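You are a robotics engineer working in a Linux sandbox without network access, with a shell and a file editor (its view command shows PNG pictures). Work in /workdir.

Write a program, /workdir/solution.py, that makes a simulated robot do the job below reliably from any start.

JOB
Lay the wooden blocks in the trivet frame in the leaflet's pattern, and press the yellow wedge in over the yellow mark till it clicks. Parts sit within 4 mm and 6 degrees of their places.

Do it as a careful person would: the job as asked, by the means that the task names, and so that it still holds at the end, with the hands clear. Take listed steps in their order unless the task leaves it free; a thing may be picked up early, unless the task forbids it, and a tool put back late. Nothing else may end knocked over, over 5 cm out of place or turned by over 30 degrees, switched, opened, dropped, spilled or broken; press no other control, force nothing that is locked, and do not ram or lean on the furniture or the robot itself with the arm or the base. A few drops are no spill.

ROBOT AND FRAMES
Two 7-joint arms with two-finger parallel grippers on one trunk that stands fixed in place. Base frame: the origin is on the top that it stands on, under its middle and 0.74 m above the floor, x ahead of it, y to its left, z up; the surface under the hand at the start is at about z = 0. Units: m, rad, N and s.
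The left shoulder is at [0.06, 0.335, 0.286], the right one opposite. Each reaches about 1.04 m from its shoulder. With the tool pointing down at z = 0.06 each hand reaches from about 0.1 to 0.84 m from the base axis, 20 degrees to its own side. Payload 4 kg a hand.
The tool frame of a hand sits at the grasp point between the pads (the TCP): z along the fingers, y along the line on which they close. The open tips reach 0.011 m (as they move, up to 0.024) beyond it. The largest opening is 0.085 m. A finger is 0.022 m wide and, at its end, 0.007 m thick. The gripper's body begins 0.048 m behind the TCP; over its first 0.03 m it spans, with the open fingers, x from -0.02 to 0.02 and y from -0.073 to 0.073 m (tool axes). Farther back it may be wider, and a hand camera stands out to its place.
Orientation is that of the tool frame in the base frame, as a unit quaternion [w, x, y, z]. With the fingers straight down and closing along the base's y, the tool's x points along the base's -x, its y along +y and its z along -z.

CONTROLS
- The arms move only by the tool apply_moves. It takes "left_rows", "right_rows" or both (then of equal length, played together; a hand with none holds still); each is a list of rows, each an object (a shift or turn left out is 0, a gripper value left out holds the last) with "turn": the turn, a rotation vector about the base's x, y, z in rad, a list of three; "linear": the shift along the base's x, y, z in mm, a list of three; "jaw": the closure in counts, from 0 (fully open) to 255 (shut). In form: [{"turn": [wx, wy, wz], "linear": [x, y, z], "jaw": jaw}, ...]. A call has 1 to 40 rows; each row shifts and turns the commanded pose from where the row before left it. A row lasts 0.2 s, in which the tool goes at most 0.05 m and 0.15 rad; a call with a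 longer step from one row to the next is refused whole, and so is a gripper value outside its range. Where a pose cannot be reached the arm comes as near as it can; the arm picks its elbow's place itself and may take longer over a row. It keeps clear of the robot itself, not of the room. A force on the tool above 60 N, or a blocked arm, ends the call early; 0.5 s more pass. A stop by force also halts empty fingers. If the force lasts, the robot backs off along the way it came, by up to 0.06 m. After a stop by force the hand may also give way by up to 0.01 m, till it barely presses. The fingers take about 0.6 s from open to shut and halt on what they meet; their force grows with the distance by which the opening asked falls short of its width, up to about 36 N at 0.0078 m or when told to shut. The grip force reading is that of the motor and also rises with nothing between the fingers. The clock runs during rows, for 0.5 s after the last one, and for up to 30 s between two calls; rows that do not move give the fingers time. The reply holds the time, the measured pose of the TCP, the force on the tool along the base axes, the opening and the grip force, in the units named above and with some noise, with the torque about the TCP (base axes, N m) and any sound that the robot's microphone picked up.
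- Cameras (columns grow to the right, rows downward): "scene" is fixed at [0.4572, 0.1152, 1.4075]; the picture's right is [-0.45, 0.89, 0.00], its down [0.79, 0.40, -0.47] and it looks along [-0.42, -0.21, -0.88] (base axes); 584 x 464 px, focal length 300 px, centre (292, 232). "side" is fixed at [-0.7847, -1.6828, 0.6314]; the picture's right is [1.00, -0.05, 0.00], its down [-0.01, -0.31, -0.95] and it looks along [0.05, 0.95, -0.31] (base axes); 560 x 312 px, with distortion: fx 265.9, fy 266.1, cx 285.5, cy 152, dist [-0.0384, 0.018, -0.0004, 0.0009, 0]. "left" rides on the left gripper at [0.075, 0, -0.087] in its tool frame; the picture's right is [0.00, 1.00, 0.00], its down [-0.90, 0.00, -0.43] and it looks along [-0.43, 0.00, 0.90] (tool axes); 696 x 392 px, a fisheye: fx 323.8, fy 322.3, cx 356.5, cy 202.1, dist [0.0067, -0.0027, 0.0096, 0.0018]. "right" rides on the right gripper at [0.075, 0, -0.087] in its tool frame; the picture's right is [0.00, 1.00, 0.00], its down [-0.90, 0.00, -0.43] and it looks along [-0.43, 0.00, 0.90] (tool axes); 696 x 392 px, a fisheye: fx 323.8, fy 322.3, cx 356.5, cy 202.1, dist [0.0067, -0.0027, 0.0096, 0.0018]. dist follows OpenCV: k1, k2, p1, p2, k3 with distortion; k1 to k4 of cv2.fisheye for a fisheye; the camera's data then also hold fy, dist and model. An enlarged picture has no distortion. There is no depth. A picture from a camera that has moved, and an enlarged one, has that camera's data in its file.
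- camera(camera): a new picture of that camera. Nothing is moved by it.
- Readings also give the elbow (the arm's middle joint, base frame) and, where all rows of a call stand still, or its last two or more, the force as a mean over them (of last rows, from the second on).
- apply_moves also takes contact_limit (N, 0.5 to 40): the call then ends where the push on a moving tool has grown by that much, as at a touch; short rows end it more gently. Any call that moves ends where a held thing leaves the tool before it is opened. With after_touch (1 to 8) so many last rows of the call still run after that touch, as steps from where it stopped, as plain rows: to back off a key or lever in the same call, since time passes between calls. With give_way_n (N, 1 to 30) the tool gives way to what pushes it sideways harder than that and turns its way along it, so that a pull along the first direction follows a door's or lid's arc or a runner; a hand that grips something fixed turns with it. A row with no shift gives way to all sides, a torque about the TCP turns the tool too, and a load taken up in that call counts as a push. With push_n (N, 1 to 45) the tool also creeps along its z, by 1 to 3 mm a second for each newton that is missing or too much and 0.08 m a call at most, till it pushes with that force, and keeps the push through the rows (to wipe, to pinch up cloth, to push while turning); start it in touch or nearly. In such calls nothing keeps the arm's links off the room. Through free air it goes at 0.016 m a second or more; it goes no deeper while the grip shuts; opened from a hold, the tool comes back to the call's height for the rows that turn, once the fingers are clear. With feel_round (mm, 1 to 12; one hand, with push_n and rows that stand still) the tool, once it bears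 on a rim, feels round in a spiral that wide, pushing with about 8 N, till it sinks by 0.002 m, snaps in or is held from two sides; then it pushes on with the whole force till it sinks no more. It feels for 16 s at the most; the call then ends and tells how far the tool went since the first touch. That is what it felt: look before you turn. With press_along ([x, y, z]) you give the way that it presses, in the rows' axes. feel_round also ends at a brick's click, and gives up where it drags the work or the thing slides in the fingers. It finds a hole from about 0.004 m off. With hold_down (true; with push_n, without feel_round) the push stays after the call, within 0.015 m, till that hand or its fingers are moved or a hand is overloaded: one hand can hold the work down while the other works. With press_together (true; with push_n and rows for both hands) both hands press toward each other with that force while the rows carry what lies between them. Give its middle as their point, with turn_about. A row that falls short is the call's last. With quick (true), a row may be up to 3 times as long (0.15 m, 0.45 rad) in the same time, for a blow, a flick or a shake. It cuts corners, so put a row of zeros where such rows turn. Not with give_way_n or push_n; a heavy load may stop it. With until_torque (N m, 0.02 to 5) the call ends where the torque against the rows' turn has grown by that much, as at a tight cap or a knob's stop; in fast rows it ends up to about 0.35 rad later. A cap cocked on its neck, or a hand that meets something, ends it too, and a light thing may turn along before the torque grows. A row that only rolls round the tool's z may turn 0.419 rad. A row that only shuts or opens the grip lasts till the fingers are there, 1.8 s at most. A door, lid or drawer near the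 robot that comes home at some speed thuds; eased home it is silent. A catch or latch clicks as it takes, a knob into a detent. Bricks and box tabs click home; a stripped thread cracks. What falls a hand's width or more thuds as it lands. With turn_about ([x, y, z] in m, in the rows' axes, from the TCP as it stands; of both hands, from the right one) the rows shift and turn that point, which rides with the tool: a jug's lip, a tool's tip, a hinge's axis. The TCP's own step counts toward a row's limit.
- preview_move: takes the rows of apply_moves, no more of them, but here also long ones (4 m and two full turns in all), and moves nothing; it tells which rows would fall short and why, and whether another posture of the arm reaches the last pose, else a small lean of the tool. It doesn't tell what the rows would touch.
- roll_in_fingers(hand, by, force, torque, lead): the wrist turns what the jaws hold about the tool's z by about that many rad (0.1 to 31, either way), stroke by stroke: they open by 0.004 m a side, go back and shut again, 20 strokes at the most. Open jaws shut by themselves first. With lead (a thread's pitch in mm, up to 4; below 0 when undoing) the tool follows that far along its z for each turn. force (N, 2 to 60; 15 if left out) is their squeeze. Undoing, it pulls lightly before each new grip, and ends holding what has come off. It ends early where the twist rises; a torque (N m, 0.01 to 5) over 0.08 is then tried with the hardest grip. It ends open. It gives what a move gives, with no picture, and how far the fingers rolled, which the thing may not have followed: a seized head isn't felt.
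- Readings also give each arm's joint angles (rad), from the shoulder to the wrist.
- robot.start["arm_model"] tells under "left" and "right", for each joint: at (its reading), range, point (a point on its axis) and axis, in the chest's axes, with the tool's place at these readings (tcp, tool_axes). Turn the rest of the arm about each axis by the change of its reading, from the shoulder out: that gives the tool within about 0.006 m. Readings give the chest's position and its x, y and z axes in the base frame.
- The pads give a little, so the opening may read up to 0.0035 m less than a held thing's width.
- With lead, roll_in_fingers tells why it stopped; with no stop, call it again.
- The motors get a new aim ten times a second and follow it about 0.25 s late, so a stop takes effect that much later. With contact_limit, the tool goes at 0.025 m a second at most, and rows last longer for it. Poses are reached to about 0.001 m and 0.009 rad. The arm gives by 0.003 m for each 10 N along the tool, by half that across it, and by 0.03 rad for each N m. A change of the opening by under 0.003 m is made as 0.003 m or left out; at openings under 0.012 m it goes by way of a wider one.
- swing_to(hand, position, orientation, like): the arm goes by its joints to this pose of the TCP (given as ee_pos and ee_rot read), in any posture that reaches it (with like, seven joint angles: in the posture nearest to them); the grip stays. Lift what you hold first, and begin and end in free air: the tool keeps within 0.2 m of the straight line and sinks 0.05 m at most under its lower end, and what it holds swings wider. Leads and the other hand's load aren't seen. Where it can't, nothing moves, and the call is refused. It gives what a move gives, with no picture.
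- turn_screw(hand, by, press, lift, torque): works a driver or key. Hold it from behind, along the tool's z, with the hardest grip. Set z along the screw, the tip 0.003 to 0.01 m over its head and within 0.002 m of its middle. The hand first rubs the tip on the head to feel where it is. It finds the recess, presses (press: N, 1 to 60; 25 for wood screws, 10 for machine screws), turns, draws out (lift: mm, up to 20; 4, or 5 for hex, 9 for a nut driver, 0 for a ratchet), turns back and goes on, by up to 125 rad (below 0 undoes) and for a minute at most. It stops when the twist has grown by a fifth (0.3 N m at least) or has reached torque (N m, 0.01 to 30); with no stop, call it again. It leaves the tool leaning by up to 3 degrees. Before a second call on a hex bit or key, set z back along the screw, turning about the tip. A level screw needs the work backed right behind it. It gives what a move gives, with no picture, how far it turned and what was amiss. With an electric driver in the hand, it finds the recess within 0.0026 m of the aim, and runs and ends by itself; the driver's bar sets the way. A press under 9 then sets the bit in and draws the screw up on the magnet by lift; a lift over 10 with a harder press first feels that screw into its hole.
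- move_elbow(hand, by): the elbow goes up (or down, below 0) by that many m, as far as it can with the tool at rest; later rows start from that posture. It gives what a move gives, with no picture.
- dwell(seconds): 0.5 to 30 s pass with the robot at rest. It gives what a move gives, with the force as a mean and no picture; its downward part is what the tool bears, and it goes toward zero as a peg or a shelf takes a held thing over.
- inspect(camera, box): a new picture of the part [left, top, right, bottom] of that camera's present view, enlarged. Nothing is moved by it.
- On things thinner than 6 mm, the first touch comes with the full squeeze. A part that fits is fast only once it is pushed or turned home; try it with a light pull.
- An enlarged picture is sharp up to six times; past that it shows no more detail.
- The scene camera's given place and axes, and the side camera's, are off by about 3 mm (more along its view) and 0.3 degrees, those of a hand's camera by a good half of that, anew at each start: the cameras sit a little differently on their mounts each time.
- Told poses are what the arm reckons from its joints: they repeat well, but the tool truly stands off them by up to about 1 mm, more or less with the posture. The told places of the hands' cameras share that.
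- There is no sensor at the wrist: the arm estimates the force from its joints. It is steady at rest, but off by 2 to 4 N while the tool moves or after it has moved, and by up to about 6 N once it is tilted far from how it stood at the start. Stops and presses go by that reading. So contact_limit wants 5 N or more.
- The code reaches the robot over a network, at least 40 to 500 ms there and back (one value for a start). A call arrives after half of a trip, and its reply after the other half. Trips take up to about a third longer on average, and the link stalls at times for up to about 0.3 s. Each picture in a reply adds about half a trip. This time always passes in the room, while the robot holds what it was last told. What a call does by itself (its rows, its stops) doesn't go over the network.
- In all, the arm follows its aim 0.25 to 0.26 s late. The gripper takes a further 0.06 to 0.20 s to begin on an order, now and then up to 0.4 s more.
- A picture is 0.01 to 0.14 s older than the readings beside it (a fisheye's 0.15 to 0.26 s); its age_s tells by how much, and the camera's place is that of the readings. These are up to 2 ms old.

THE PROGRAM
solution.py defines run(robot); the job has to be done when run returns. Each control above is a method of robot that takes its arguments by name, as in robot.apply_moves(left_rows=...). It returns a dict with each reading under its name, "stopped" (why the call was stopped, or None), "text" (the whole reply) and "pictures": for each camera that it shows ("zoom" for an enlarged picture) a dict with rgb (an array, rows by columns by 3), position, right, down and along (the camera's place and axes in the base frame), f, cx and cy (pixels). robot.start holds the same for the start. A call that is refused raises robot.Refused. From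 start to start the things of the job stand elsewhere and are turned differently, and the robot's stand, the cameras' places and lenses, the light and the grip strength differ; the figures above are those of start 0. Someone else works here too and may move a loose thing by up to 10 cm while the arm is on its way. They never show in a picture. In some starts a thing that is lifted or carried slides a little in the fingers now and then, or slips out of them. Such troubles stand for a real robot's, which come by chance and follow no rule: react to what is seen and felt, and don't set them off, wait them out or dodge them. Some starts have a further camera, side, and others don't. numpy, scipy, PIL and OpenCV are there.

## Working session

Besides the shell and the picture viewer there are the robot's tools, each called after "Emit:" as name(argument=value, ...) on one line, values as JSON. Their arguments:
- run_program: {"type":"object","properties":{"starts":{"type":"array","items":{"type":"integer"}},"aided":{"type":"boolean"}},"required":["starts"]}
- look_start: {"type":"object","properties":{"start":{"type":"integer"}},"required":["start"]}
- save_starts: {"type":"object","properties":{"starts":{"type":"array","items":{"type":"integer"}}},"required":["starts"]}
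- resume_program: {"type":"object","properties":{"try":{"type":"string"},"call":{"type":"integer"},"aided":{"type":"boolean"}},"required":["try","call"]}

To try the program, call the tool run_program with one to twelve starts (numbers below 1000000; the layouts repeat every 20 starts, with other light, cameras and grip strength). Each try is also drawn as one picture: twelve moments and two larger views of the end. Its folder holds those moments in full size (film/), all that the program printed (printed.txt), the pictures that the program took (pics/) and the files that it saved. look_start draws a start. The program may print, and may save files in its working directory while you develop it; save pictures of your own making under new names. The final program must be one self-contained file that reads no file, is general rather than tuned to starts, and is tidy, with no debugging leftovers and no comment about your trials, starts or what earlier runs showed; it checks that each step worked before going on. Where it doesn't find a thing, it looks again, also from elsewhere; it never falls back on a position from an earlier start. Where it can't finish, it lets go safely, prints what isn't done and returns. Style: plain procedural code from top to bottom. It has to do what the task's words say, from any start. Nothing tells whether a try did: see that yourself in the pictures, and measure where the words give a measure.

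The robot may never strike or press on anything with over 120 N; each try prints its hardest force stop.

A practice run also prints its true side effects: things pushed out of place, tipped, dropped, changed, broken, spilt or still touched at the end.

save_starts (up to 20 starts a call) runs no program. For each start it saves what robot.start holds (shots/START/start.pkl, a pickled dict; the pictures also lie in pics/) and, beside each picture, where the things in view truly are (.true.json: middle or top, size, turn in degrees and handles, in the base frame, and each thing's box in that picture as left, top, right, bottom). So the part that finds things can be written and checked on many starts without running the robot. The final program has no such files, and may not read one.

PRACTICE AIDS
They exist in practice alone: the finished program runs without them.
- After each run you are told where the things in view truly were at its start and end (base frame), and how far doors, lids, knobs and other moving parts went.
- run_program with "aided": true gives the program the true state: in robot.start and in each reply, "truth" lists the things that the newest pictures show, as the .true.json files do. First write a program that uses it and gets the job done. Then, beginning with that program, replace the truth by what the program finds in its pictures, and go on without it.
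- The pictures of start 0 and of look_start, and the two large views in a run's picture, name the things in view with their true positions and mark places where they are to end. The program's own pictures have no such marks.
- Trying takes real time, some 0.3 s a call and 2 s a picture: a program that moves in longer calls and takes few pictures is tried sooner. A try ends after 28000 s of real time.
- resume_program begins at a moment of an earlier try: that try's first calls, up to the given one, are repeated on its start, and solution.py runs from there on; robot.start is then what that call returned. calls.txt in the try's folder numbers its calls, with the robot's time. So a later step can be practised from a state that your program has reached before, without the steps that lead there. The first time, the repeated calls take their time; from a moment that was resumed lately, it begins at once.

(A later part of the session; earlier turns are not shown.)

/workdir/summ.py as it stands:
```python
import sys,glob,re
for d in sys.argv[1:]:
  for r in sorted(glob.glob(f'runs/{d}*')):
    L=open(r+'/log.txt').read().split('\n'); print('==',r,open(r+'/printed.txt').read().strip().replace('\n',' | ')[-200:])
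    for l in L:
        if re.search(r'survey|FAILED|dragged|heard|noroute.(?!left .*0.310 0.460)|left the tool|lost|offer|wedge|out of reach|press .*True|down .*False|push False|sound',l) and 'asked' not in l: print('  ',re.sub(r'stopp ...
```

Emit:
run_program(starts=[62,65,60,63,79,73,76,46,48,54,55,58])

```text
start 62: the program ran to its end; ended at 1325 s after 579 calls; force stops 0; side effects: none; picture: runs/020_start62/film.png
truly, at the start (base frame, m): trivet frame middle [0.231, -0.196, 0.019], turned 114.0 degrees; long walnut block middle [0.338, -0.457, 0.021], turned 79.0 degrees; long maple block middle [0.415, -0.25, 0.021], turned -170.0 degrees; long cherry block middle [0.449, -0.39, 0.021], turned -161.0 degrees; square maple block middle [0.258, 0.311, 0.021], turned 85.0 degrees; long cherry block middle [0.396, 0.216, 0.021], turned 135.0 degrees; long walnut block middle [0.48, -0.093, 0.021], turned -49.0 degrees; square maple block middle [0.153, -0.383, 0.011], turned 155.0 degrees; square cherry block middle [0.301, 0.046, 0.021], turned -47.0 degrees; long walnut block middle [0.137, 0.167, 0.011], turned -84.0 degrees; long maple block middle [0.341, -0.372, 0.021], turned 124.0 degrees; square cherry block middle [0.298, 0.212, 0.021], turned -94.0 degrees; long maple block middle [0.398, 0.033, 0.021], turned 53.0 degrees; long cherry block middle [0.394, 0.115, 0.021], turned -122.0 degrees; long walnut block middle [0.207, -0.373, 0.021], turned -81.0 degrees; locking wedge middle [0.419, -0.078, 0.021], turned 0.0 degrees
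truly, at the end (base frame, m): trivet frame middle [0.231, -0.196, 0.019], turned 114.0 degrees; long walnut block middle [0.207, -0.181, 0.029], turned 114.0 degrees; long maple block middle [0.415, -0.25, 0.021], turned -170.0 degrees; long cherry block middle [0.449, -0.39, 0.021], turned -161.0 degrees; square maple block middle [0.25, -0.277, 0.029], turned -66.0 degrees; long cherry block middle [0.168, -0.166, 0.029], turned 114.0 degrees; long walnut block middle [0.216, -0.276, 0.029], turned 114.0 degrees; square maple block middle [0.153, -0.383, 0.011], turned 155.0 degrees; square cherry block middle [0.301, 0.046, 0.021], turned -47.0 degrees; long walnut block middle [0.137, 0.167, 0.011], turned -84.0 degrees; long maple block middle [0.341, -0.372, 0.021], turned 124.0 degrees; square cherry block middle [0.298, 0.212, 0.021], turned -94.0 degrees; long maple block middle [0.192, -0.221, 0.029], turned -66.0 degrees; long cherry block middle [0.232, -0.236, 0.029], turned 114.0 degrees; long walnut block middle [0.207, -0.373, 0.021], turned -81.0 degrees; locking wedge middle [0.419, -0.078, 0.021], turned 0.0 degrees
Not finished: the maple square could not be put in its place. Still to be laid: maple square, cherry square, walnut long, maple long, cherry square, maple long, cherry long, walnut long, yellow wedge.
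filled 6 pictures 203

start 65: the program ran to its end; ended at 2305 s after 1031 calls; force stops 0; side effects: none; picture: runs/020_start65/film.png
truly, at the start (base frame, m): trivet frame middle [0.285, -0.13, 0.019], turned -90.0 degrees; long walnut block middle [0.259, -0.516, 0.021], turned -124.0 degrees; long maple block middle [0.459, -0.206, 0.021], turned 90.0 degrees; long cherry block middle [0.296, -0.297, 0.021], turned -113.0 degrees; square maple block middle [0.147, 0.15, 0.011], turned -80.0 degrees; long cherry block middle [0.307, 0.239, 0.021], turned -38.0 degrees; long walnut block middle [0.384, -0.283, 0.021], turned -66.0 degrees; square maple block middle [0.159, -0.316, 0.011], turned 104.0 degrees; square cherry block middle [0.31, 0.037, 0.021], turned 76.0 degrees; long walnut block middle [0.222, 0.233, 0.021], turned -63.0 degrees; long maple block middle [0.394, -0.512, 0.021], turned -106.0 degrees; square cherry block middle [0.296, 0.088, 0.021], turned 1.0 degrees; long maple block middle [0.431, -0.021, 0.021], turned 12.0 degrees; long cherry block middle [0.395, 0.056, 0.021], turned 44.0 degrees; long walnut block middle [0.157, -0.457, 0.011], turned 144.0 degrees; locking wedge middle [0.451, -0.107, 0.017], turned -101.0 degrees
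truly, at the end (base frame, m): trivet frame middle [0.285, -0.13, 0.019], turned -90.0 degrees; long walnut block middle [0.301, -0.152, 0.029], turned -90.0 degrees; long maple block middle [0.271, -0.152, 0.029], turned 90.0 degrees; long cherry block middle [0.241, -0.124, 0.029], turned -90.0 degrees; square maple block middle [0.301, -0.047, 0.029], turned -90.0 degrees; long cherry block middle [0.301, -0.093, 0.029], turned 90.0 degrees; long walnut block middle [0.331, -0.062, 0.029], turned -90.0 degrees; square maple block middle [0.301, -0.197, 0.029], turned 90.0 degrees; square cherry block middle [0.271, -0.047, 0.029], turned 0.0 degrees; long walnut block middle [0.271, -0.092, 0.029], turned -90.0 degrees; long maple block middle [0.241, -0.063, 0.029], turned 90.0 degrees; square cherry block middle [0.271, -0.197, 0.029], turned -90.0 degrees; long maple block middle [0.331, -0.122, 0.029], turned -90.0 degrees; long cherry block middle [0.331, -0.182, 0.029], turned 90.0 degrees; long walnut block middle [0.31, -0.119, 0.051], turned 90.0 degrees; locking wedge middle [0.451, -0.107, 0.017], turned -101.0 degrees
Not finished: the walnut long could not be put in its place. Still to be laid: walnut long, yellow wedge.
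filled 13 pictures 303

start 60: the program ran to its end; ended at 2924 s after 1258 calls; force stops 0; side effects: none; picture: runs/020_start60/film.png
truly, at the start (base frame, m): trivet frame middle [0.267, -0.024, 0.017], turned -7.0 degrees; long walnut block middle [0.252, -0.417, 0.021], turned -150.0 degrees; long maple block middle [0.356, -0.156, 0.021], turned -95.0 degrees; long cherry block middle [0.453, -0.32, 0.021], turned -66.0 degrees; square maple block middle [0.217, 0.33, 0.021], turned 62.0 degrees; long cherry block middle [0.344, 0.323, 0.021], turned 168.0 degrees; long walnut block middle [0.339, -0.239, 0.021], turned 48.0 degrees; square maple block middle [0.264, -0.247, 0.021], turned -163.0 degrees; square cherry block middle [0.286, 0.148, 0.021], turned -165.0 degrees; long walnut block middle [0.136, 0.24, 0.011], turned -13.0 degrees; long maple block middle [0.387, -0.397, 0.021], turned -28.0 degrees; square cherry block middle [0.3, 0.26, 0.021], turned -94.0 degrees; long maple block middle [0.489, 0.063, 0.021], turned 96.0 degrees; long cherry block middle [0.424, 0.028, 0.021], turned -111.0 degrees; long walnut block middle [0.172, -0.303, 0.017], turned 16.0 degrees; locking wedge middle [0.43, -0.097, 0.017], turned 30.0 degrees
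truly, at the end (base frame, m): trivet frame middle [0.267, -0.024, 0.017], turned -7.0 degrees; long walnut block middle [0.291, -0.011, 0.028], turned 173.0 degrees; long maple block middle [0.265, 0.022, 0.028], turned -7.0 degrees; long cherry block middle [0.231, -0.004, 0.027], turned -7.0 degrees; square maple block middle [0.336, -0.016, 0.029], turned -7.0 degrees; long cherry block middle [0.254, -0.068, 0.028], turned 173.0 degrees; long walnut block middle [0.205, 0.029, 0.027], turned -7.0 degrees; square maple block middle [0.187, 0.002, 0.027], turned 173.0 degrees; square cherry block middle [0.332, -0.046, 0.029], turned 173.0 degrees; long walnut block middle [0.228, -0.033, 0.027], turned -7.0 degrees; long maple block middle [0.194, -0.06, 0.027], turned -7.0 degrees; square cherry block middle [0.183, -0.028, 0.027], turned -97.0 degrees; long maple block middle [0.287, -0.04, 0.028], turned -7.0 degrees; long cherry block middle [0.324, 0.015, 0.029], turned 173.0 degrees; long walnut block middle [0.317, -0.079, 0.033], turned -9.0 degrees; locking wedge middle [0.43, -0.097, 0.017], turned 31.0 degrees
Not finished: the walnut long could not be put in its place. Still to be laid: walnut long, yellow wedge.
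filled 13 pictures 434

start 63: the program ran to its end; ended at 1901 s after 929 calls; force stops 0; side effects: none; picture: runs/020_start63/film.png
truly, at the start (base frame, m): trivet frame middle [0.285, 0.07, 0.019], turned -90.0 degrees; long walnut block middle [0.358, -0.285, 0.021], turned 77.0 degrees; long maple block middle [0.365, -0.12, 0.021], turned -93.0 degrees; long cherry block middle [0.309, -0.12, 0.021], turned -95.0 degrees; square maple block middle [0.145, 0.396, 0.011], turned 143.0 degrees; long cherry block middle [0.427, 0.382, 0.021], turned 39.0 degrees; long walnut block middle [0.449, -0.132, 0.021], turned 154.0 degrees; square maple block middle [0.259, -0.303, 0.021], turned -58.0 degrees; square cherry block middle [0.282, 0.307, 0.021], turned -37.0 degrees; long walnut block middle [0.173, 0.24, 0.016], turned -109.0 degrees; long maple block middle [0.435, -0.231, 0.021], turned 18.0 degrees; square cherry block middle [0.296, 0.386, 0.021], turned 79.0 degrees; long maple block middle [0.468, 0.249, 0.021], turned -2.0 degrees; long cherry block middle [0.419, 0.177, 0.021], turned -151.0 degrees; long walnut block middle [0.245, -0.131, 0.021], turned -97.0 degrees; locking wedge middle [0.449, 0.002, 0.017], turned -129.0 degrees
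truly, at the end (base frame, m): trivet frame middle [0.285, 0.07, 0.019], turned -90.0 degrees; long walnut block middle [0.271, 0.108, 0.029], turned 90.0 degrees; long maple block middle [0.24, 0.137, 0.029], turned -89.0 degrees; long cherry block middle [0.301, 0.107, 0.029], turned -90.0 degrees; square maple block middle [0.301, 0.001, 0.029], turned 90.0 degrees; long cherry block middle [0.241, 0.076, 0.029], turned -90.0 degrees; long walnut block middle [0.331, 0.138, 0.029], turned -90.0 degrees; square maple block middle [0.301, 0.153, 0.029], turned -90.0 degrees; square cherry block middle [0.27, 0.001, 0.029], turned 0.0 degrees; long walnut block middle [0.329, 0.077, 0.051], turned -86.0 degrees; long maple block middle [0.271, 0.048, 0.029], turned 90.0 degrees; square cherry block middle [0.27, 0.152, 0.029], turned -90.0 degrees; long maple block middle [0.331, 0.077, 0.029], turned -90.0 degrees; long cherry block middle [0.331, 0.016, 0.029], turned 90.0 degrees; long walnut block middle [0.301, 0.047, 0.029], turned -90.0 degrees; locking wedge middle [0.449, 0.002, 0.017], turned -129.0 degrees
Not finished: the walnut long could not be put in its place. Still to be laid: walnut long, yellow wedge.
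filled 13 pictures 272

start 79: the program ran to its end; ended at 1256 s after 627 calls; force stops 0; side effects: none; picture: runs/020_start79/film.png
truly, at the start (base frame, m): trivet frame middle [0.285, -0.08, 0.019], turned -90.0 degrees; long walnut block middle [0.374, -0.423, 0.021], turned -108.0 degrees; long maple block middle [0.473, -0.105, 0.021], turned -139.0 degrees; long cherry block middle [0.3, -0.27, 0.021], turned -91.0 degrees; square maple block middle [0.158, 0.2, 0.011], turned -43.0 degrees; long cherry block middle [0.428, 0.252, 0.021], turned -139.0 degrees; long walnut block middle [0.422, -0.219, 0.021], turned 46.0 degrees; square maple block middle [0.233, -0.416, 0.021], turned 173.0 degrees; square cherry block middle [0.311, 0.107, 0.021], turned -84.0 degrees; long walnut block middle [0.205, 0.106, 0.021], turned -93.0 degrees; long maple block middle [0.318, -0.437, 0.021], turned -95.0 degrees; square cherry block middle [0.29, 0.191, 0.021], turned 86.0 degrees; long maple block middle [0.444, 0.032, 0.021], turned 52.0 degrees; long cherry block middle [0.374, 0.091, 0.021], turned -69.0 degrees; long walnut block middle [0.168, -0.32, 0.016], turned -49.0 degrees; locking wedge middle [0.42, -0.08, 0.021], turned 0.0 degrees
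truly, at the end (base frame, m): trivet frame middle [0.285, -0.08, 0.019], turned -90.0 degrees; long walnut block middle [0.301, -0.103, 0.029], turned -90.0 degrees; long maple block middle [0.24, -0.012, 0.029], turned -90.0 degrees; long cherry block middle [0.331, -0.133, 0.029], turned -90.0 degrees; square maple block middle [0.301, 0.003, 0.029], turned 0.0 degrees; long cherry block middle [0.24, -0.073, 0.029], turned 90.0 degrees; long walnut block middle [0.331, -0.013, 0.029], turned 90.0 degrees; square maple block middle [0.301, -0.148, 0.029], turned -180.0 degrees; square cherry block middle [0.271, 0.002, 0.029], turned -90.0 degrees; long walnut block middle [0.271, -0.043, 0.029], turned -90.0 degrees; long maple block middle [0.331, -0.073, 0.029], turned -90.0 degrees; square cherry block middle [0.271, -0.148, 0.029], turned -180.0 degrees; long maple block middle [0.271, -0.103, 0.029], turned 90.0 degrees; long cherry block middle [0.301, -0.043, 0.029], turned -90.0 degrees; long walnut block middle [0.24, -0.133, 0.029], turned -90.0 degrees; locking wedge middle [0.285, -0.17, 0.029], turned 90.0 degrees
filled 15 pictures 173

start 73: the program ran to its end; ended at 1499 s after 659 calls; force stops 0; side effects: none; picture: runs/020_start73/film.png
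truly, at the start (base frame, m): trivet frame middle [0.264, -0.075, 0.019], turned -132.0 degrees; long walnut block middle [0.365, -0.436, 0.021], turned -145.0 degrees; long maple block middle [0.432, -0.289, 0.021], turned 97.0 degrees; long cherry block middle [0.329, -0.349, 0.021], turned 23.0 degrees; square maple block middle [0.147, 0.189, 0.011], turned 9.0 degrees; long cherry block middle [0.397, 0.286, 0.021], turned 156.0 degrees; long walnut block middle [0.452, -0.187, 0.021], turned -106.0 degrees; square maple block middle [0.149, -0.399, 0.011], turned -61.0 degrees; square cherry block middle [0.313, 0.094, 0.021], turned 77.0 degrees; long walnut block middle [0.222, 0.272, 0.021], turned 130.0 degrees; long maple block middle [0.434, -0.378, 0.021], turned 0.0 degrees; square cherry block middle [0.291, 0.247, 0.021], turned -17.0 degrees; long maple block middle [0.365, 0.11, 0.021], turned -89.0 degrees; long cherry block middle [0.492, -0.007, 0.021], turned 100.0 degrees; long walnut block middle [0.238, -0.426, 0.021], turned 63.0 degrees; locking wedge middle [0.42, -0.08, 0.021], turned 0.0 degrees
truly, at the end (base frame, m): trivet frame middle [0.264, -0.075, 0.019], turned -132.0 degrees; long walnut block middle [0.343, -0.056, 0.029], turned -132.0 degrees; long maple block middle [0.239, -0.082, 0.029], turned -132.0 degrees; long cherry block middle [0.301, -0.058, 0.029], turned 48.0 degrees; square maple block middle [0.331, -0.024, 0.029], turned -42.0 degrees; long cherry block middle [0.263, -0.144, 0.029], turned -132.0 degrees; long walnut block middle [0.261, -0.102, 0.029], turned -132.0 degrees; square maple block middle [0.231, -0.135, 0.029], turned -42.0 degrees; square cherry block middle [0.309, -0.004, 0.029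], turned 48.0 degrees; long walnut block middle [0.195, -0.082, 0.033], turned 48.0 degrees; long maple block middle [0.303, -0.1, 0.029], turned 48.0 degrees; square cherry block middle [0.208, -0.115, 0.029], turned -132.0 degrees; long maple block middle [0.276, 0.005, 0.029], turned 48.0 degrees; long cherry block middle [0.237, -0.04, 0.029], turned 48.0 degrees; long walnut block middle [0.279, -0.038, 0.029], turned 48.0 degrees; locking wedge middle [0.203, -0.141, 0.029], turned 48.0 degrees
filled 15 pictures 193

start 76: the program ran to its end; ended at 4919 s after 2010 calls; force stops 0; side effects: none; picture: runs/020_start76/film.png
truly, at the start (base frame, m): trivet frame middle [0.285, -0.03, 0.019], turned -90.0 degrees; long walnut block middle [0.33, -0.404, 0.021], turned 12.0 degrees; long maple block middle [0.474, -0.239, 0.021], turned -123.0 degrees; long cherry block middle [0.3, -0.22, 0.021], turned -91.0 degrees; square maple block middle [0.172, 0.191, 0.015], turned 138.0 degrees; long cherry block middle [0.371, 0.241, 0.021], turned -175.0 degrees; long walnut block middle [0.476, -0.044, 0.021], turned 16.0 degrees; square maple block middle [0.175, -0.372, 0.011], turned 6.0 degrees; square cherry block middle [0.3, 0.16, 0.021], turned -89.0 degrees; long walnut block middle [0.168, 0.329, 0.011], turned 80.0 degrees; long maple block middle [0.371, -0.321, 0.021], turned -97.0 degrees; square cherry block middle [0.293, 0.213, 0.021], turned 158.0 degrees; long maple block middle [0.377, 0.171, 0.021], turned -79.0 degrees; long cherry block middle [0.461, 0.077, 0.021], turned 6.0 degrees; long walnut block middle [0.235, -0.228, 0.021], turned 160.0 degrees; locking wedge middle [0.396, 0.053, 0.017], turned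 -174.0 degrees
truly, at the end (base frame, m): trivet frame middle [0.287, -0.028, 0.019], turned -90.0 degrees; long walnut block middle [0.303, -0.05, 0.029], turned 90.0 degrees; long maple block middle [0.333, -0.021, 0.029], turned -90.0 degrees; long cherry block middle [0.333, -0.08, 0.029], turned -90.0 degrees; square maple block middle [0.303, -0.095, 0.029], turned 0.0 degrees; long cherry block middle [0.303, 0.009, 0.029], turned 90.0 degrees; long walnut block middle [0.332, 0.039, 0.029], turned 90.0 degrees; square maple block middle [0.302, 0.054, 0.029], turned 0.0 degrees; square cherry block middle [0.273, 0.054, 0.029], turned -180.0 degrees; long walnut block middle [0.242, -0.081, 0.029], turned 90.0 degrees; long maple block middle [0.242, 0.039, 0.029], turned -90.0 degrees; square cherry block middle [0.273, -0.095, 0.029], turned -180.0 degrees; long maple block middle [0.273, -0.051, 0.029], turned -90.0 degrees; long cherry block middle [0.243, -0.021, 0.029], turned -90.0 degrees; long walnut block middle [0.273, 0.009, 0.029], turned 90.0 degrees; locking wedge middle [0.289, -0.117, 0.029], turned 90.0 degrees
Not finished: the yellow wedge could not be put in its place. Still to be laid: yellow wedge.
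filled 14 pictures 509

start 46: the program ran to its end; ended at 3009 s after 1098 calls; force stops 0; side effects: none; picture: runs/020_start46/film.png
truly, at the start (base frame, m): trivet frame middle [0.28, 0.131, 0.019], turned -88.0 degrees; long walnut block middle [0.358, -0.196, 0.021], turned -123.0 degrees; long maple block middle [0.367, -0.055, 0.021], turned -91.0 degrees; long cherry block middle [0.289, -0.071, 0.021], turned 169.0 degrees; square maple block middle [0.196, 0.501, 0.021], turned 117.0 degrees; long cherry block middle [0.42, 0.481, 0.021], turned 64.0 degrees; long walnut block middle [0.432, -0.053, 0.021], turned -82.0 degrees; square maple block middle [0.244, -0.219, 0.021], turned -153.0 degrees; square cherry block middle [0.283, 0.363, 0.021], turned -24.0 degrees; long walnut block middle [0.251, 0.495, 0.021], turned -95.0 degrees; long maple block middle [0.435, -0.2, 0.021], turned 173.0 degrees; square cherry block middle [0.284, 0.422, 0.021], turned -92.0 degrees; long maple block middle [0.431, 0.223, 0.021], turned 158.0 degrees; long cherry block middle [0.463, 0.349, 0.021], turned 0.0 degrees; long walnut block middle [0.172, -0.096, 0.016], turned -18.0 degrees; locking wedge middle [0.485, -0.032, 0.017], turned 10.0 degrees
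truly, at the end (base frame, m): trivet frame middle [0.28, 0.131, 0.019], turned -88.0 degrees; long walnut block middle [0.323, 0.2, 0.029], turned -88.0 degrees; long maple block middle [0.325, 0.14, 0.029], turned -88.0 degrees; long cherry block middle [0.289, -0.071, 0.021], turned 169.0 degrees; square maple block middle [0.298, 0.063, 0.029], turned 2.0 degrees; long cherry block middle [0.328, 0.08, 0.029], turned -88.0 degrees; long walnut block middle [0.432, -0.053, 0.021], turned -82.0 degrees; square maple block middle [0.292, 0.214, 0.029], turned -178.0 degrees; square cherry block middle [0.283, 0.363, 0.021], turned -24.0 degrees; long walnut block middle [0.251, 0.495, 0.021], turned -95.0 degrees; long maple block middle [0.435, -0.2, 0.021], turned 173.0 degrees; square cherry block middle [0.257, 0.213, 0.029], turned 2.0 degrees; long maple block middle [0.431, 0.223, 0.021], turned 158.0 degrees; long cherry block middle [0.293, 0.17, 0.029], turned -88.0 degrees; long walnut block middle [0.296, 0.11, 0.029], turned -88.0 degrees; locking wedge middle [0.485, -0.032, 0.017], turned 10.0 degrees
Not finished: the cherry square could not be put in its place. Still to be laid: cherry square, walnut long, maple long, cherry square, maple long, cherry long, walnut long, yellow wedge.
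filled 7 pictures 373

start 48: the program ran to its end; ended at 2771 s after 1267 calls; force stops 0; side effects: none; picture: runs/020_start48/film.png
truly, at the start (base frame, m): trivet frame middle [0.26, -0.058, 0.019], turned -70.0 degrees; long walnut block middle [0.383, -0.406, 0.021], turned 24.0 degrees; long maple block middle [0.48, -0.13, 0.021], turned 53.0 degrees; long cherry block middle [0.464, -0.334, 0.021], turned -68.0 degrees; square maple block middle [0.231, 0.347, 0.021], turned 107.0 degrees; long cherry block middle [0.392, 0.273, 0.021], turned -89.0 degrees; long walnut block middle [0.373, -0.234, 0.021], turned 50.0 degrees; square maple block middle [0.143, -0.251, 0.011], turned -63.0 degrees; square cherry block middle [0.284, 0.321, 0.021], turned 157.0 degrees; long walnut block middle [0.143, 0.252, 0.011], turned 58.0 degrees; long maple block middle [0.295, -0.356, 0.021], turned -115.0 degrees; square cherry block middle [0.281, 0.215, 0.021], turned 41.0 degrees; long maple block middle [0.333, 0.134, 0.021], turned -125.0 degrees; long cherry block middle [0.481, 0.166, 0.021], turned -103.0 degrees; long walnut block middle [0.251, -0.254, 0.021], turned -54.0 degrees; locking wedge middle [0.422, 0.059, 0.017], turned -145.0 degrees
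truly, at the end (base frame, m): trivet frame middle [0.26, -0.058, 0.019], turned -70.0 degrees; long walnut block middle [0.279, 0.021, 0.029], turned 110.0 degrees; long maple block middle [0.3, -0.035, 0.029], turned 110.0 degrees; long cherry block middle [0.321, -0.091, 0.029], turned -70.0 degrees; square maple block middle [0.298, -0.116, 0.029], turned 110.0 degrees; long cherry block middle [0.214, -0.067, 0.033], turned -70.0 degrees; long walnut block middle [0.283, -0.073, 0.029], turned -70.0 degrees; square maple block middle [0.246, 0.025, 0.029], turned -70.0 degrees; square cherry block middle [0.27, -0.126, 0.029], turned 20.0 degrees; long walnut block middle [0.306, -0.083, 0.051], turned 119.0 degrees; long maple block middle [0.195, -0.01, 0.029], turned -70.0 degrees; square cherry block middle [0.218, 0.015, 0.029], turned 20.0 degrees; long maple block middle [0.254, -0.084, 0.029], turned -69.0 degrees; long cherry block middle [0.262, -0.017, 0.029], turned -70.0 degrees; long walnut block middle [0.234, -0.027, 0.029], turned -70.0 degrees; locking wedge middle [0.422, 0.059, 0.017], turned -145.0 degrees
Not finished: the walnut long could not be put in its place. Still to be laid: walnut long, yellow wedge.
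filled 13 pictures 400

start 54: the program ran to its end; ended at 1882 s after 827 calls; force stops 0; side effects: none; picture: runs/020_start54/film.png
truly, at the start (base frame, m): trivet frame middle [0.285, -0.08, 0.019], turned -90.0 degrees; long walnut block middle [0.434, -0.438, 0.021], turned 44.0 degrees; long maple block middle [0.365, -0.27, 0.021], turned -93.0 degrees; long cherry block middle [0.3, -0.27, 0.021], turned -91.0 degrees; square maple block middle [0.174, 0.236, 0.011], turned 52.0 degrees; long cherry block middle [0.463, 0.212, 0.021], turned 81.0 degrees; long walnut block middle [0.426, -0.235, 0.021], turned 138.0 degrees; square maple block middle [0.14, -0.306, 0.011], turned 39.0 degrees; square cherry block middle [0.311, 0.086, 0.021], turned 121.0 degrees; long walnut block middle [0.169, 0.092, 0.011], turned -115.0 degrees; long maple block middle [0.291, -0.44, 0.021], turned -106.0 degrees; square cherry block middle [0.29, 0.247, 0.021], turned -117.0 degrees; long maple block middle [0.368, 0.089, 0.021], turned 73.0 degrees; long cherry block middle [0.43, 0.11, 0.021], turned -95.0 degrees; long walnut block middle [0.191, -0.416, 0.02], turned -177.0 degrees; locking wedge middle [0.42, -0.08, 0.021], turned 0.0 degrees
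truly, at the end (base frame, m): trivet frame middle [0.285, -0.08, 0.019], turned -90.0 degrees; long walnut block middle [0.301, -0.102, 0.029], turned 90.0 degrees; long maple block middle [0.331, -0.072, 0.029], turned -90.0 degrees; long cherry block middle [0.331, -0.133, 0.029], turned -90.0 degrees; square maple block middle [0.301, 0.002, 0.029], turned 90.0 degrees; long cherry block middle [0.241, -0.072, 0.029], turned 90.0 degrees; long walnut block middle [0.331, -0.013, 0.029], turned 90.0 degrees; square maple block middle [0.301, -0.147, 0.029], turned 90.0 degrees; square cherry block middle [0.271, -0.147, 0.029], turned 90.0 degrees; long walnut block middle [0.271, -0.042, 0.029], turned 90.0 degrees; long maple block middle [0.241, -0.012, 0.029], turned -90.0 degrees; square cherry block middle [0.271, 0.003, 0.029], turned 180.0 degrees; long maple block middle [0.271, -0.102, 0.029], turned 90.0 degrees; long cherry block middle [0.301, -0.042, 0.029], turned -90.0 degrees; long walnut block middle [0.24, -0.132, 0.029], turned -90.0 degrees; locking wedge middle [0.285, -0.17, 0.029], turned 90.0 degrees
filled 15 pictures 222

start 55: the program ran to its end; ended at 1149 s after 571 calls; force stops 0; side effects: none; picture: runs/020_start55/film.png
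truly, at the start (base frame, m): trivet frame middle [0.216, -0.002, 0.017], turned 1.0 degrees; long walnut block middle [0.268, -0.292, 0.021], turned 13.0 degrees; long maple block middle [0.4, -0.093, 0.021], turned -65.0 degrees; long cherry block middle [0.397, -0.264, 0.021], turned -104.0 degrees; square maple block middle [0.18, 0.348, 0.021], turned -136.0 degrees; long cherry block middle [0.379, 0.374, 0.021], turned -86.0 degrees; long walnut block middle [0.432, 0.015, 0.021], turned 137.0 degrees; square maple block middle [0.169, -0.356, 0.021], turned 162.0 degrees; square cherry block middle [0.259, 0.179, 0.021], turned 18.0 degrees; long walnut block middle [0.089, 0.215, 0.011], turned 168.0 degrees; long maple block middle [0.362, -0.355, 0.021], turned 19.0 degrees; square cherry block middle [0.25, 0.31, 0.021], turned -94.0 degrees; long maple block middle [0.316, 0.165, 0.021], turned 76.0 degrees; long cherry block middle [0.428, 0.223, 0.021], turned 124.0 degrees; long walnut block middle [0.203, -0.235, 0.021], turned 94.0 degrees; locking wedge middle [0.294, -0.16, 0.017], turned -10.0 degrees
truly, at the end (base frame, m): trivet frame middle [0.216, -0.002, 0.017], turned 1.0 degrees; long walnut block middle [0.179, -0.017, 0.027], turned 1.0 degrees; long maple block middle [0.207, 0.044, 0.028], turned 1.0 degrees; long cherry block middle [0.267, 0.045, 0.029], turned -179.0 degrees; square maple block middle [0.282, 0.015, 0.029], turned 91.0 degrees; long cherry block middle [0.209, -0.046, 0.028], turned -179.0 degrees; long walnut block middle [0.147, 0.043, 0.027], turned -179.0 degrees; square maple block middle [0.133, 0.013, 0.027], turned -89.0 degrees; square cherry block middle [0.134, -0.017, 0.027], turned 1.0 degrees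; long walnut block middle [0.269, -0.045, 0.029], turned 1.0 degrees; long maple block middle [0.239, -0.016, 0.028], turned 1.0 degrees; square cherry block middle [0.283, -0.015, 0.029], turned -179.0 degrees; long maple block middle [0.149, -0.047, 0.027], turned 1.0 degrees; long cherry block middle [0.178, 0.013, 0.027], turned -179.0 degrees; long walnut block middle [0.238, 0.014, 0.028], turned -179.0 degrees; locking wedge middle [0.306, 0.0, 0.029], turned -179.0 degrees
filled 15 pictures 142

start 58: the program ran to its end; ended at 1798 s after 777 calls; force stops 0; side effects: none; picture: runs/020_start58/film.png
truly, at the start (base frame, m): trivet frame middle [0.266, 0.045, 0.019], turned -90.0 degrees; long walnut block middle [0.427, -0.255, 0.021], turned 22.0 degrees; long maple block middle [0.365, -0.12, 0.021], turned -93.0 degrees; long cherry block middle [0.3, -0.142, 0.021], turned -74.0 degrees; square maple block middle [0.27, 0.438, 0.021], turned -30.0 degrees; long cherry block middle [0.372, 0.417, 0.021], turned -117.0 degrees; long walnut block middle [0.468, -0.079, 0.021], turned -60.0 degrees; square maple block middle [0.144, -0.222, 0.011], turned 49.0 degrees; square cherry block middle [0.309, 0.23, 0.021], turned 28.0 degrees; long walnut block middle [0.165, 0.303, 0.011], turned 53.0 degrees; long maple block middle [0.335, -0.295, 0.021], turned -131.0 degrees; square cherry block middle [0.3, 0.36, 0.021], turned -94.0 degrees; long maple block middle [0.38, 0.162, 0.021], turned 83.0 degrees; long cherry block middle [0.482, 0.214, 0.021], turned -147.0 degrees; long walnut block middle [0.22, -0.236, 0.021], turned 130.0 degrees; locking wedge middle [0.441, 0.076, 0.017], turned 77.0 degrees
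truly, at the end (base frame, m): trivet frame middle [0.266, 0.045, 0.019], turned -90.0 degrees; long walnut block middle [0.312, 0.112, 0.029], turned 90.0 degrees; long maple block middle [0.222, 0.113, 0.029], turned -91.0 degrees; long cherry block middle [0.222, 0.053, 0.029], turned -91.0 degrees; square maple block middle [0.282, 0.128, 0.029], turned 0.0 degrees; long cherry block middle [0.311, -0.008, 0.029], turned -91.0 degrees; long walnut block middle [0.281, 0.023, 0.029], turned 89.0 degrees; square maple block middle [0.281, -0.022, 0.029], turned -1.0 degrees; square cherry block middle [0.253, 0.127, 0.029], turned 90.0 degrees; long walnut block middle [0.221, -0.007, 0.029], turned 89.0 degrees; long maple block middle [0.312, 0.052, 0.029], turned -90.0 degrees; square cherry block middle [0.251, -0.022, 0.029], turned -91.0 degrees; long maple block middle [0.252, 0.023, 0.029], turned 89.0 degrees; long cherry block middle [0.282, 0.083, 0.029], turned -90.0 degrees; long walnut block middle [0.252, 0.083, 0.029], turned 90.0 degrees; locking wedge middle [0.265, -0.045, 0.029], turned -91.0 degrees
filled 15 pictures 219
```

```bash
cd /workdir; cut -c1-140 runs/019_start40/log.txt | head -70
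```

```text
1194 p0 state 14 1193.70
1194 p0 plan right wedge yellow 0.93 0 [0.000 -0.000 -1.000]
1201 p2 examine wedge yellow right [0.401 -0.042 0.022] [0.000 -0.000 -1.000] 0.75 [1.6 -0.5 11.9]
1208 p2 grip 0.0132 [-0.7 -0.7 1.9]
1225 p3 offer 0.814 [-0.8 1.5 -0.4] [-0.275 0.027 0.196]
1230 p3 grip 0.0216 [0.322 -0.119 0.426]
1242 p3 state 14 1241.70
1254 p4 offer 0.926 [-0.7 -0.2 -1.0] [-0.181 0.657 0.868]
1259 p4 grip 0.0137 [0.332 -0.260 0.061]
1274 p4 state 14 1273.70
1274 p4 FORCED drop wedge yellow 0.045 9 20
1279 p4 lost right 0
1279 p4 FAILED step
1309 p12 survey 8 1 [0.265 -0.023 0.017]
1309 p12 state 14 1309.10
1309 p12 plan right wedge yellow 1.57 0 [-0.207 -0.210 -0.955]
1328 p14 examine wedge yellow right [0.378 -0.024 0.036] [-0.258 0.923 -0.284] 0.684 [0.9 2.6 15.8]
1338 p14 grip 0.0211 [-0.726 -0.580 0.345]
1353 p15 offer 0.921 [-1.0 -0.0 -2.2] [-0.2 1.1 -1.3]
1358 p15 grip 0.0137 [-0.9 0.2 -1.0]
1371 p15 state 14 1371.00
1371 p15 FORCED drop wedge yellow 0.045 13 22
1378 p15 lost left 0
1378 p15 FAILED step
1406 p23 survey 8 1 [0.264 -0.023 0.016]
1406 p23 state 14 1406.00
1421 p25 examine wedge yellow right [0.367 -0.038 0.035] [0.000 1.000 0.000] 0.811 [0.3 -2.0 5.9]
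1430 p25 reply right stopped in row 12 (right hand): the force on the tool changed by as much as was asked; the []
1434 p25 dragged [-0.000 -0.025 0.000] 0
1434 p25 FAILED step
1465 p33 survey 8 1 [0.264 -0.023 0.016]
1465 p33 state 14 1465.10
1482 p35 examine wedge yellow right [0.367 -0.038 0.035] [0.000 1.000 0.000] 0.788 [1.3 -1.3 1.3]
1493 p35 reply right stopped in row 12 (right hand): the force on the tool changed by as much as was asked; the []
1496 p35 dragged [-0.000 -0.025 0.000] 0
1496 p35 FAILED step
1528 p43 survey 8 1 [0.264 -0.023 0.016]
1528 p43 state 14 1528.50
1543 p45 examine wedge yellow right [0.367 -0.040 0.034] [0.000 1.000 0.000] 0.774 [1.2 -1.9 0.6]
1553 p45 reply right stopped in row 12 (right hand): the force on the tool changed by as much as was asked; the []
1557 p45 dragged [-0.000 -0.025 0.000] 0
1557 p45 FAILED step
1588 p53 survey 8 1 [0.264 -0.023 0.016]
1588 p53 state 14 1588.30
1607 p55 examine wedge yellow right [0.367 -0.040 0.034] [0.000 1.000 0.000] 0.76 [1.2 -1.9 1.3]
1618 p55 reply right stopped in row 12 (right hand): the force on the tool changed by as much as was asked; the []
1622 p55 dragged [-0.000 -0.025 0.000] 0
1622 p55 FAILED step
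1652 p63 survey 8 1 [0.264 -0.023 0.017]
1652 p63 state 14 1652.20
1672 p65 examine wedge yellow right [0.367 -0.044 0.034] [0.000 1.000 0.000] 0.761 [1.3 -1.5 1.0]
1684 p65 reply right stopped in row 12 (right hand): the force on the tool changed by as much as was asked; the []
1687 p65 dragged [-0.000 -0.025 0.000] 0
1687 p65 FAILED step
1717 p73 survey 8 1 [0.264 -0.023 0.017]
1717 p73 state 14 1717.10
1735 p75 examine wedge yellow right [0.367 -0.044 0.034] [-0.000 1.000 0.000] 0.82 [1.2 -1.5 1.1]
1744 p75 reply right stopped in row 12 (right hand): the force on the tool changed by as much as was asked; the []
1748 p75 dragged [-0.000 -0.025 0.000] 0
1748 p75 FAILED step
1779 p83 survey 8 1 [0.264 -0.023 0.017]
1779 p83 state 14 1778.80
1793 p85 examine wedge yellow right [0.367 -0.046 0.034] [0.000 1.000 0.000] 0.824 [1.5 -1.5 1.1]
1803 p85 reply right stopped in row 12 (right hand): the force on the tool changed by as much as was asked; the []
1806 p85 dragged [-0.000 -0.025 0.000] 0
1806 p85 FAILED step
1836 p93 survey 8 1 [0.264 -0.023 0.017]
1836 p93 state 14 1835.90
1852 p95 examine wedge yellow right [0.366 -0.048 0.034] [0.000 1.000 0.000] 0.709 [1.2 -1.4 0.8]
1864 p95 reply right stopped in row 12 (right hand): the force on the tool changed by as much as was asked; the []
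```

```bash
cd /workdir; python summ.py 020_start62 | cut -c1-120; grep -n "state 6" runs/020_start62/log.txt | head -1; grep -A25 -m1 "state 6" runs/020_start62/log.txt | cut -c1-140
```

```text
== runs/020_start62 square could not be put in its place. Still to be laid: maple square, cherry square, walnut long, ma
   55 p11 survey 8 15 [0.231 -0.195 0.019]
   98 p13 lost left 0
   98 p13 FAILED step
   129 p21 survey 8 15 [0.230 -0.195 0.018]
   175 p23 lost left 0
   175 p23 FAILED step
   209 p31 survey 8 15 [0.230 -0.195 0.019]
   418 p50 noroute left [0.240 -0.256 0.076] [0.249 -0.277 0.116]
   561 p65 FAILED step
   596 p73 survey 8 9 [0.230 -0.195 0.018]
   617 p75 FAILED step
   650 p83 survey 8 9 [0.231 -0.195 0.019]
   668 p85 FAILED step
   701 p93 survey 8 9 [0.231 -0.195 0.019]
   720 p95 FAILED step
   754 p103 survey 8 9 [0.230 -0.195 0.019]
   773 p105 FAILED step
   805 p113 survey 8 9 [0.230 -0.195 0.019]
   822 p115 FAILED step
   854 p123 survey 8 9 [0.231 -0.195 0.019]
   872 p125 FAILED step
   904 p133 survey 8 9 [0.230 -0.196 0.018]
   927 p135 FAILED step
   961 p143 survey 8 9 [0.230 -0.195 0.019]
   987 p145 FAILED step
   1019 p153 survey 8 9 [0.231 -0.195 0.019]
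   1041 p155 FAILED step
   1075 p163 survey 8 9 [0.231 -0.195 0.019]
   1098 p165 FAILED step
   1130 p173 survey 8 9 [0.231 -0.196 0.019]
   1153 p175 FAILED step
   1188 p183 survey 8 9 [0.230 -0.195 0.018]
   1219 p185 FAILED step
   1256 p193 survey 8 9 [0.231 -0.195 0.019]
   1276 p195 FAILED step
   1308 p203 survey 8 9 [0.231 -0.195 0.019]
116:548 p63 state 6 547.80
548 p63 state 6 547.80
548 p63 plan right square maple 10.2 1 [-0.475 0.064 -0.878]
561 p65 examine square maple right [0.154 -0.383 0.011] [0.000 0.000 1.000] 0.767 [1.9 0.2 1.9]
561 p65 colour [0.116 0.291 0.227] [1.3 5.5 5.1]
561 p65 FAILED step
596 p73 survey 8 9 [0.230 -0.195 0.018]
596 p73 state 6 595.50
596 p73 plan right square maple 9.81 1 [-0.476 0.060 -0.878]
617 p75 examine square maple right [0.154 -0.383 0.011] [-0.000 0.000 1.000] 0.796 [2.3 0.1 1.7]
617 p75 colour [0.121 0.294 0.266] [1.2 5.7 5.2]
617 p75 FAILED step
650 p83 survey 8 9 [0.231 -0.195 0.019]
650 p83 state 6 649.60
650 p83 plan right square maple 9.82 1 [-0.474 0.074 -0.878]
668 p85 examine square maple right [0.155 -0.383 0.011] [0.000 0.000 1.000] 0.782 [3.0 -0.0 1.7]
668 p85 colour [0.119 0.303 0.187] [1.2 5.6 5.1]
668 p85 FAILED step
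701 p93 survey 8 9 [0.231 -0.195 0.019]
701 p93 state 6 701.40
701 p93 plan right square maple 9.81 1 [-0.475 0.065 -0.878]
720 p95 examine square maple right [0.154 -0.383 0.010] [0.000 0.000 1.000] 0.815 [2.0 0.2 1.2]
720 p95 colour [0.122 0.293 0.361] [1.3 6.1 5.5]
720 p95 FAILED step
754 p103 survey 8 9 [0.230 -0.195 0.019]
754 p103 state 6 754.30
754 p103 plan right square maple 9.81 1 [-0.476 0.060 -0.878]
```

```bash
cd /workdir; grep -B12 -A32 -m1 "state 7" runs/020_start46/log.txt | cut -c1-140;  echo; tail -25 runs/020_start46/log.txt | cut -c1-140
```

```text
644 p79 state 6 643.50
644 p79 plan left square maple 0.0455 0 [0.002 0.003 -1.000]
662 p81 examine square maple left [0.401 0.061 0.022] [0.000 -0.000 1.000] 0.883 [0.882 0.620 0.485]
662 p81 colour [0.129 0.331 0.617] [1.3 8.0 7.0]
669 p81 grip 0.0299 [-0.173 -0.083 0.719]
676 p82 slid -0.0273 [-0.077 0.133 -0.640] 0.947
676 p82 held 0.909 [-0.559 0.126 -0.123] [-0.039 0.762 0.060]
676 p82 frame 0.78 [1.0 -0.3 -0.5] [-0.143 0.039 0.025]
680 p82 down 9.11 True [0.1 -1.2 -0.3]
688 p82 push True [0.113 -0.697 0.969] 0
691 p83 frame 0.809 [0.092 0.413 -0.115] [0.005 -0.024 0.107]
691 p83 slot 0.642 [0.147 0.379 0.612] [1.5 0.0] 1
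691 p83 state 7 691.30
691 p83 plan left square cherry 4.24 1 [-0.295 0.011 -0.955]
699 p85 examine square cherry left [0.285 0.423 0.022] [0.000 0.000 1.000] 0.914 [0.426 0.402 -0.291]
699 p85 colour [0.810 0.435 -0.321] [9.4 2.0 8.7]
706 p85 grip 0.0296 [-0.614 0.506 0.218]
713 p86 slid 0.246 [-1.9 -0.0 2.6] -0.2
713 p86 held 0.929 [-1.9 -0.0 2.6] [-0.000 -0.200 -0.004]
719 p86 aside [0.399 0.060 0.020]
721 p86 state 7 720.70
721 p86 plan right square cherry 0.621 0 [0.000 -0.006 -1.000]
734 p88 examine square cherry right [0.401 0.060 0.020] [0.000 -0.000 1.000] 0.8 [2.0 0.6 0.8]
734 p88 colour [0.604 0.191 -0.618] [7.2 1.1 4.6]
740 p88 grip 0.0299 [1.2 -0.5 1.0]
747 p89 slid -0.033 [1.2 -0.0 -0.7] -0.707
747 p89 held 0.783 [0.538 -0.014 -0.136] [0.0 -1.3 -0.0]
747 p89 frame 0.785 [-1.3 -1.2 -0.6] [0.023 -0.104 0.108]
747 p89 FORCED drop square cherry 0.015 0 7
753 p89 reply right stopped in row 9 (right hand): the force on the tool changed by as much as was asked; the  []
753 p89 down 8.96 False [0.1 -6.7 4.2]
753 p89 lost right 0
753 p89 FAILED step
853 p107 survey 18 8 [0.281 0.132 0.020]
853 p107 state 7 852.80
896 p107 push True [-0.168 -0.645 0.080] 0
899 p108 frame 0.801 [-0.696 0.780 0.015] [-0.029 -0.054 -0.096]
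899 p108 slot 0.633 [0.784 0.394 -0.416] [0.4 -5.5] -1
905 p108 reply left None ['left hand out of reach, approached as far as the arm can: row 13 (row 13: joint 4 at its end (1 is at the shoulde
906 p108 reply left None ['left hand out of reach, approached as far as the arm can: row 2 (row 2: joint 4 at its end (1 is at the shoulder)
906 p108 push False [1.4 -10.7 17.2] 0
912 p109 frame 0.751 [-0.434 -0.074 0.036] [-0.063 -0.186 0.373]
912 p109 slot 0.603 [0.801 0.407 -0.386] [0.4 -4.5] -1
921 p109 reply left None ['left hand out of reach, approached as far as the arm can: row 36 (row 36: joint 4, 7 at its end (1 is at the shou
922 p109 reply left None ['left hand out of reach, approached as far as the arm can: row 2 (row 2: joint 4, 7 at its end (1 is at the should

2790 p342 frame 0.884 [-0.010 -0.005 -0.050] [-0.036 -0.011 -0.000]
2790 p342 slot 0.517 [0.836 0.433 -0.452] [0.1 -5.5] 1
2790 p342 FAILED step
2826 p350 survey 8 8 [0.281 0.132 0.019]
2826 p350 state 7 2825.70
2847 p350 reply left None ['left hand out of reach, approached as far as the arm can: row 1 (row 1: joint 4 at its end (1 is at the shoulder
2847 p350 push False [1.7 -11.6 19.5] 0
2852 p351 frame 0.891 [0.429 0.364 0.630] [-0.274 -0.148 -0.082]
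2852 p351 slot 0.53 [0.841 0.426 -0.464] [0.0 -5.0] 0
2857 p351 reply left None ['left hand out of reach, approached as far as the arm can: row 13 (row 13: joint 4, 7 at its end (1 is at the sho
2858 p351 reply left None ['left hand out of reach, approached as far as the arm can: row 2 (row 2: joint 4, 7 at its end (1 is at the shoul
2858 p351 push False [2.7 -8.5 18.9] 0
2863 p352 frame 0.887 [-0.105 0.184 0.037] [-0.103 -0.096 0.031]
2863 p352 slot 0.527 [0.835 0.444 -0.423] [0.1 -5.0] 1
2868 p352 reply left None ['left hand out of reach, approached as far as the arm can: row 13 (row 13: joint 4 at its end (1 is at the should
2869 p352 reply left None ['left hand out of reach, approached as far as the arm can: row 2 (row 2: joint 4 at its end (1 is at the shoulder
2869 p352 push False [1.6 -9.2 18.7] 0
2874 p353 frame 0.884 [-0.119 0.067 -0.075] [-0.059 -0.094 0.036]
2874 p353 slot 0.539 [0.842 0.430 -0.500] [0.1 -5.0] 1
2876 p354 frame 0.886 [0.020 0.060 -0.066] [-0.039 -0.052 -0.005]
2876 p354 slot 0.554 [0.835 0.425 -0.484] [0.1 -5.0] 1
2879 p355 frame 0.887 [-0.005 0.007 -0.052] [-0.029 -0.029 0.004]
2879 p355 slot 0.544 [0.848 0.439 -0.592] [0.2 -5.0] 2
2879 p355 FAILED step
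2975 p373 survey 18 8 [0.281 0.132 0.020]
```

```bash
cd /workdir; grep -A32 -m1 "state 13" runs/020_start73/log.txt | cut -c1-130;  echo; grep -A400 -m1 "state 12" runs/020_start48/log.txt | grep -v "colour\|slid\|reply\| frame " | head -70| cut -c1-130
```

```text
1264 p165 state 13 1264.50
1264 p165 plan left long walnut 4.23 1 [-0.188 0.228 -0.955]
1271 p167 examine long walnut left [0.219 0.273 0.021] [0.000 -0.000 1.000] 0.872 [-1.1 1.2 -2.5]
1271 p167 colour [0.095 0.014 -0.422] [3.7 2.7 1.5]
1277 p167 grip 0.0296 [0.918 0.228 0.292]
1285 p168 slid 0.00338 [0.8 -0.0 2.2] -1.37
1285 p168 held 0.928 [1.6 -0.0 0.5] [0.029 0.142 0.069]
1291 p168 aside [0.402 0.039 0.019]
1293 p168 state 13 1292.70
1293 p168 plan left long walnut 0.176 0 [-0.003 -0.000 -1.000]
1301 p170 examine long walnut left [0.400 0.040 0.021] [-0.000 0.000 1.000] 0.829 [-2.1 0.7 2.3]
1301 p170 colour [0.200 0.084 -0.879] [4.8 2.9 0.7]
1308 p170 grip 0.0597 [0.141 -0.383 0.594]
1313 p171 slid 0.00841 [-0.2 0.1 2.3] 0.592
1313 p171 held 0.875 [0.889 -0.256 0.700] [-0.0 1.0 0.0]
1313 p171 frame 0.889 [-0.090 0.676 0.018] [0.021 -0.029 0.313]
1313 p171 FORCED drop long walnut 0.015 0 7
1319 p171 reply left stopped in row 6 (left hand): the force on the tool changed by as much as was asked; the c []
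1319 p171 down 8.47 False [1.7 -6.9 14.1]
1319 p171 lost left 0
1319 p171 FAILED step
1381 p179 noroute left [0.360 0.330 0.440] [0.370 0.500 0.200]
1412 p188 survey 17 2 [0.265 -0.074 0.018]
1412 p188 state 13 1412.50
1450 p188 reply right stopped in row 11 (right hand): the force on the tool changed by as much as was asked; the []
1450 p188 push False [6.4 -0.3 -1.1] 0
1453 p189 frame 0.775 [-0.417 -0.517 0.175] [0.012 -0.009 -0.110]
1453 p189 slot 0.399 [0.3 0.2 -1.0] [-0.5 -1.5] -1
1453 p189 state 14 1453.20
1453 p189 plan right wedge yellow 0.154 0 [0.246 0.081 -0.966]
1460 p191 examine wedge yellow right [0.421 -0.079 0.021] [0.000 0.000 1.000] 0.762 [-1.8 -1.3 -6.4]
1468 p191 grip 0.0133 [0.269 -0.840 -0.008]
1474 p192 slid 0.0137 [0.1 0.0 3.1] 1.24

1047 p134 state 12 1047.00
1047 p134 plan left long cherry 0.853 0 [0.000 -0.000 -1.000]
1063 p136 examine long cherry left [0.391 0.271 0.022] [-0.000 0.000 1.000] 0.768 [0.2 -0.3 1.4]
1070 p136 grip 0.0601 [-0.8 0.3 1.2]
1077 p137 held 0.798 [1.2 0.0 0.8] [-0.065 0.811 0.089]
1077 p137 FORCED drop long cherry 0.015 0 7
1082 p137 down 7.6 False [0.8 -8.2 17.1]
1082 p137 lost left 0
1082 p137 FAILED step
1176 p155 survey 18 3 [0.260 -0.058 0.018]
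1176 p155 state 12 1176.00
1199 p155 push False [5.6 -2.0 -0.2] 0
1202 p156 slot 0.495 [0.885 0.411 -0.946] [-0.491 -0.509] 1
1202 p156 state 13 1202.30
1202 p156 plan left long walnut 5.15 1 [-0.403 0.259 -0.878]
1217 p158 examine long walnut left [0.140 0.251 0.011] [-0.000 0.000 1.000] 0.786 [-1.1 1.1 -0.2]
1223 p158 grip 0.0601 [-0.748 -0.590 -0.093]
1229 p159 held 0.755 [0.540 0.133 0.649] [0.050 -0.987 -0.050]
1235 p159 aside [0.400 -0.021 0.021]
1236 p159 state 13 1236.40
1236 p159 plan left long walnut 0.0951 0 [0.006 -0.005 -1.000]
1241 p161 examine long walnut left [0.399 -0.021 0.022] [0.000 -0.000 1.000] 0.792 [-0.883 -0.487 0.475]
1247 p161 grip 0.0601 [-0.438 0.226 -0.051]
1250 p161 FORCED drop long walnut 0.045 3 14
1254 p161 lost left 0
1254 p161 FAILED step
1281 p169 survey 8 2 [0.260 -0.058 0.018]
1281 p169 state 13 1281.20
1300 p171 examine long walnut right [0.236 -0.122 0.031] [0.006 0.278 0.960] 0.579 [-0.594 -0.291 0.603]
1313 p171 dragged [-0.013 -0.022 0.000] 0
1313 p171 FAILED step
1404 p189 survey 18 2 [0.260 -0.058 0.018]
1404 p189 state 13 1404.50
1425 p191 examine long walnut right [0.240 -0.122 0.032] [-0.132 -0.088 0.987] 0.564 [0.7 0.1 9.9]
1438 p191 dragged [-0.000 -0.025 0.000] 0
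1438 p191 FAILED step
1532 p209 survey 18 2 [0.260 -0.058 0.018]
1532 p209 state 13 1532.30
1555 p209 push True [1.0 -0.2 -0.7] 0
1558 p210 slot 0.3 [0.1 0.0 -1.4] [-4.0 0.0] 0
1562 p210 push True [0.873 -0.283 -0.877] 0
1565 p211 slot 0.27 [0.1 0.0 -1.6] [-4.0 0.0] 0
1569 p211 push True [0.712 0.034 -0.567] 0
1572 p212 slot 0.294 [0.1 0.0 -1.5] [-4.0 0.0] 0
1576 p212 push True [1.2 -0.0 -0.4] 0
1579 p213 slot 0.287 [0.1 0.0 -1.6] [-4.0 -0.1] 1
1583 p213 push True [1.2 -0.1 -0.5] 0
1586 p214 slot 0.284 [0.1 0.0 -1.6] [-4.0 0.0] 0
1586 p214 FAILED step
1684 p232 survey 18 2 [0.260 -0.058 0.018]
1684 p232 state 13 1683.50
1710 p232 push True [0.182 -0.929 -0.545] 0
1713 p233 slot 0.308 [0.1 0.0 -1.5] [-4.0 -0.1] 1
1717 p233 push True [0.3 -1.1 -0.5] 0
1720 p234 slot 0.297 [0.1 0.0 -1.6] [-4.0 -0.1] 1
1724 p234 push True [0.825 -0.735 -0.715] 0
1727 p235 slot 0.293 [0.1 0.0 -1.6] [-4.0 0.0] 0
1732 p235 push True [0.7 -1.1 -0.8] 0
1735 p236 slot 0.283 [0.1 0.0 -1.6] [-4.0 -0.1] 1
1739 p236 push True [0.773 -0.939 -0.469] 0
1742 p237 slot 0.296 [0.1 0.0 -1.5] [-4.0 0.0] 0
1742 p237 FAILED step
1837 p255 survey 18 2 [0.260 -0.058 0.018]
1837 p255 state 13 1836.80
1863 p255 push True [0.765 -0.103 -0.458] 0
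1866 p256 slot 0.297 [0.1 0.0 -1.5] [-4.0 -0.1] 1
1870 p256 push True [0.691 0.057 -0.105] 0
1873 p257 slot 0.29 [0.1 0.0 -1.5] [-4.0 0.0] 0
1877 p257 push True [0.515 0.079 -0.457] 0
1880 p258 slot 0.293 [0.1 0.0 -1.6] [-4.0 -0.6] 1
```

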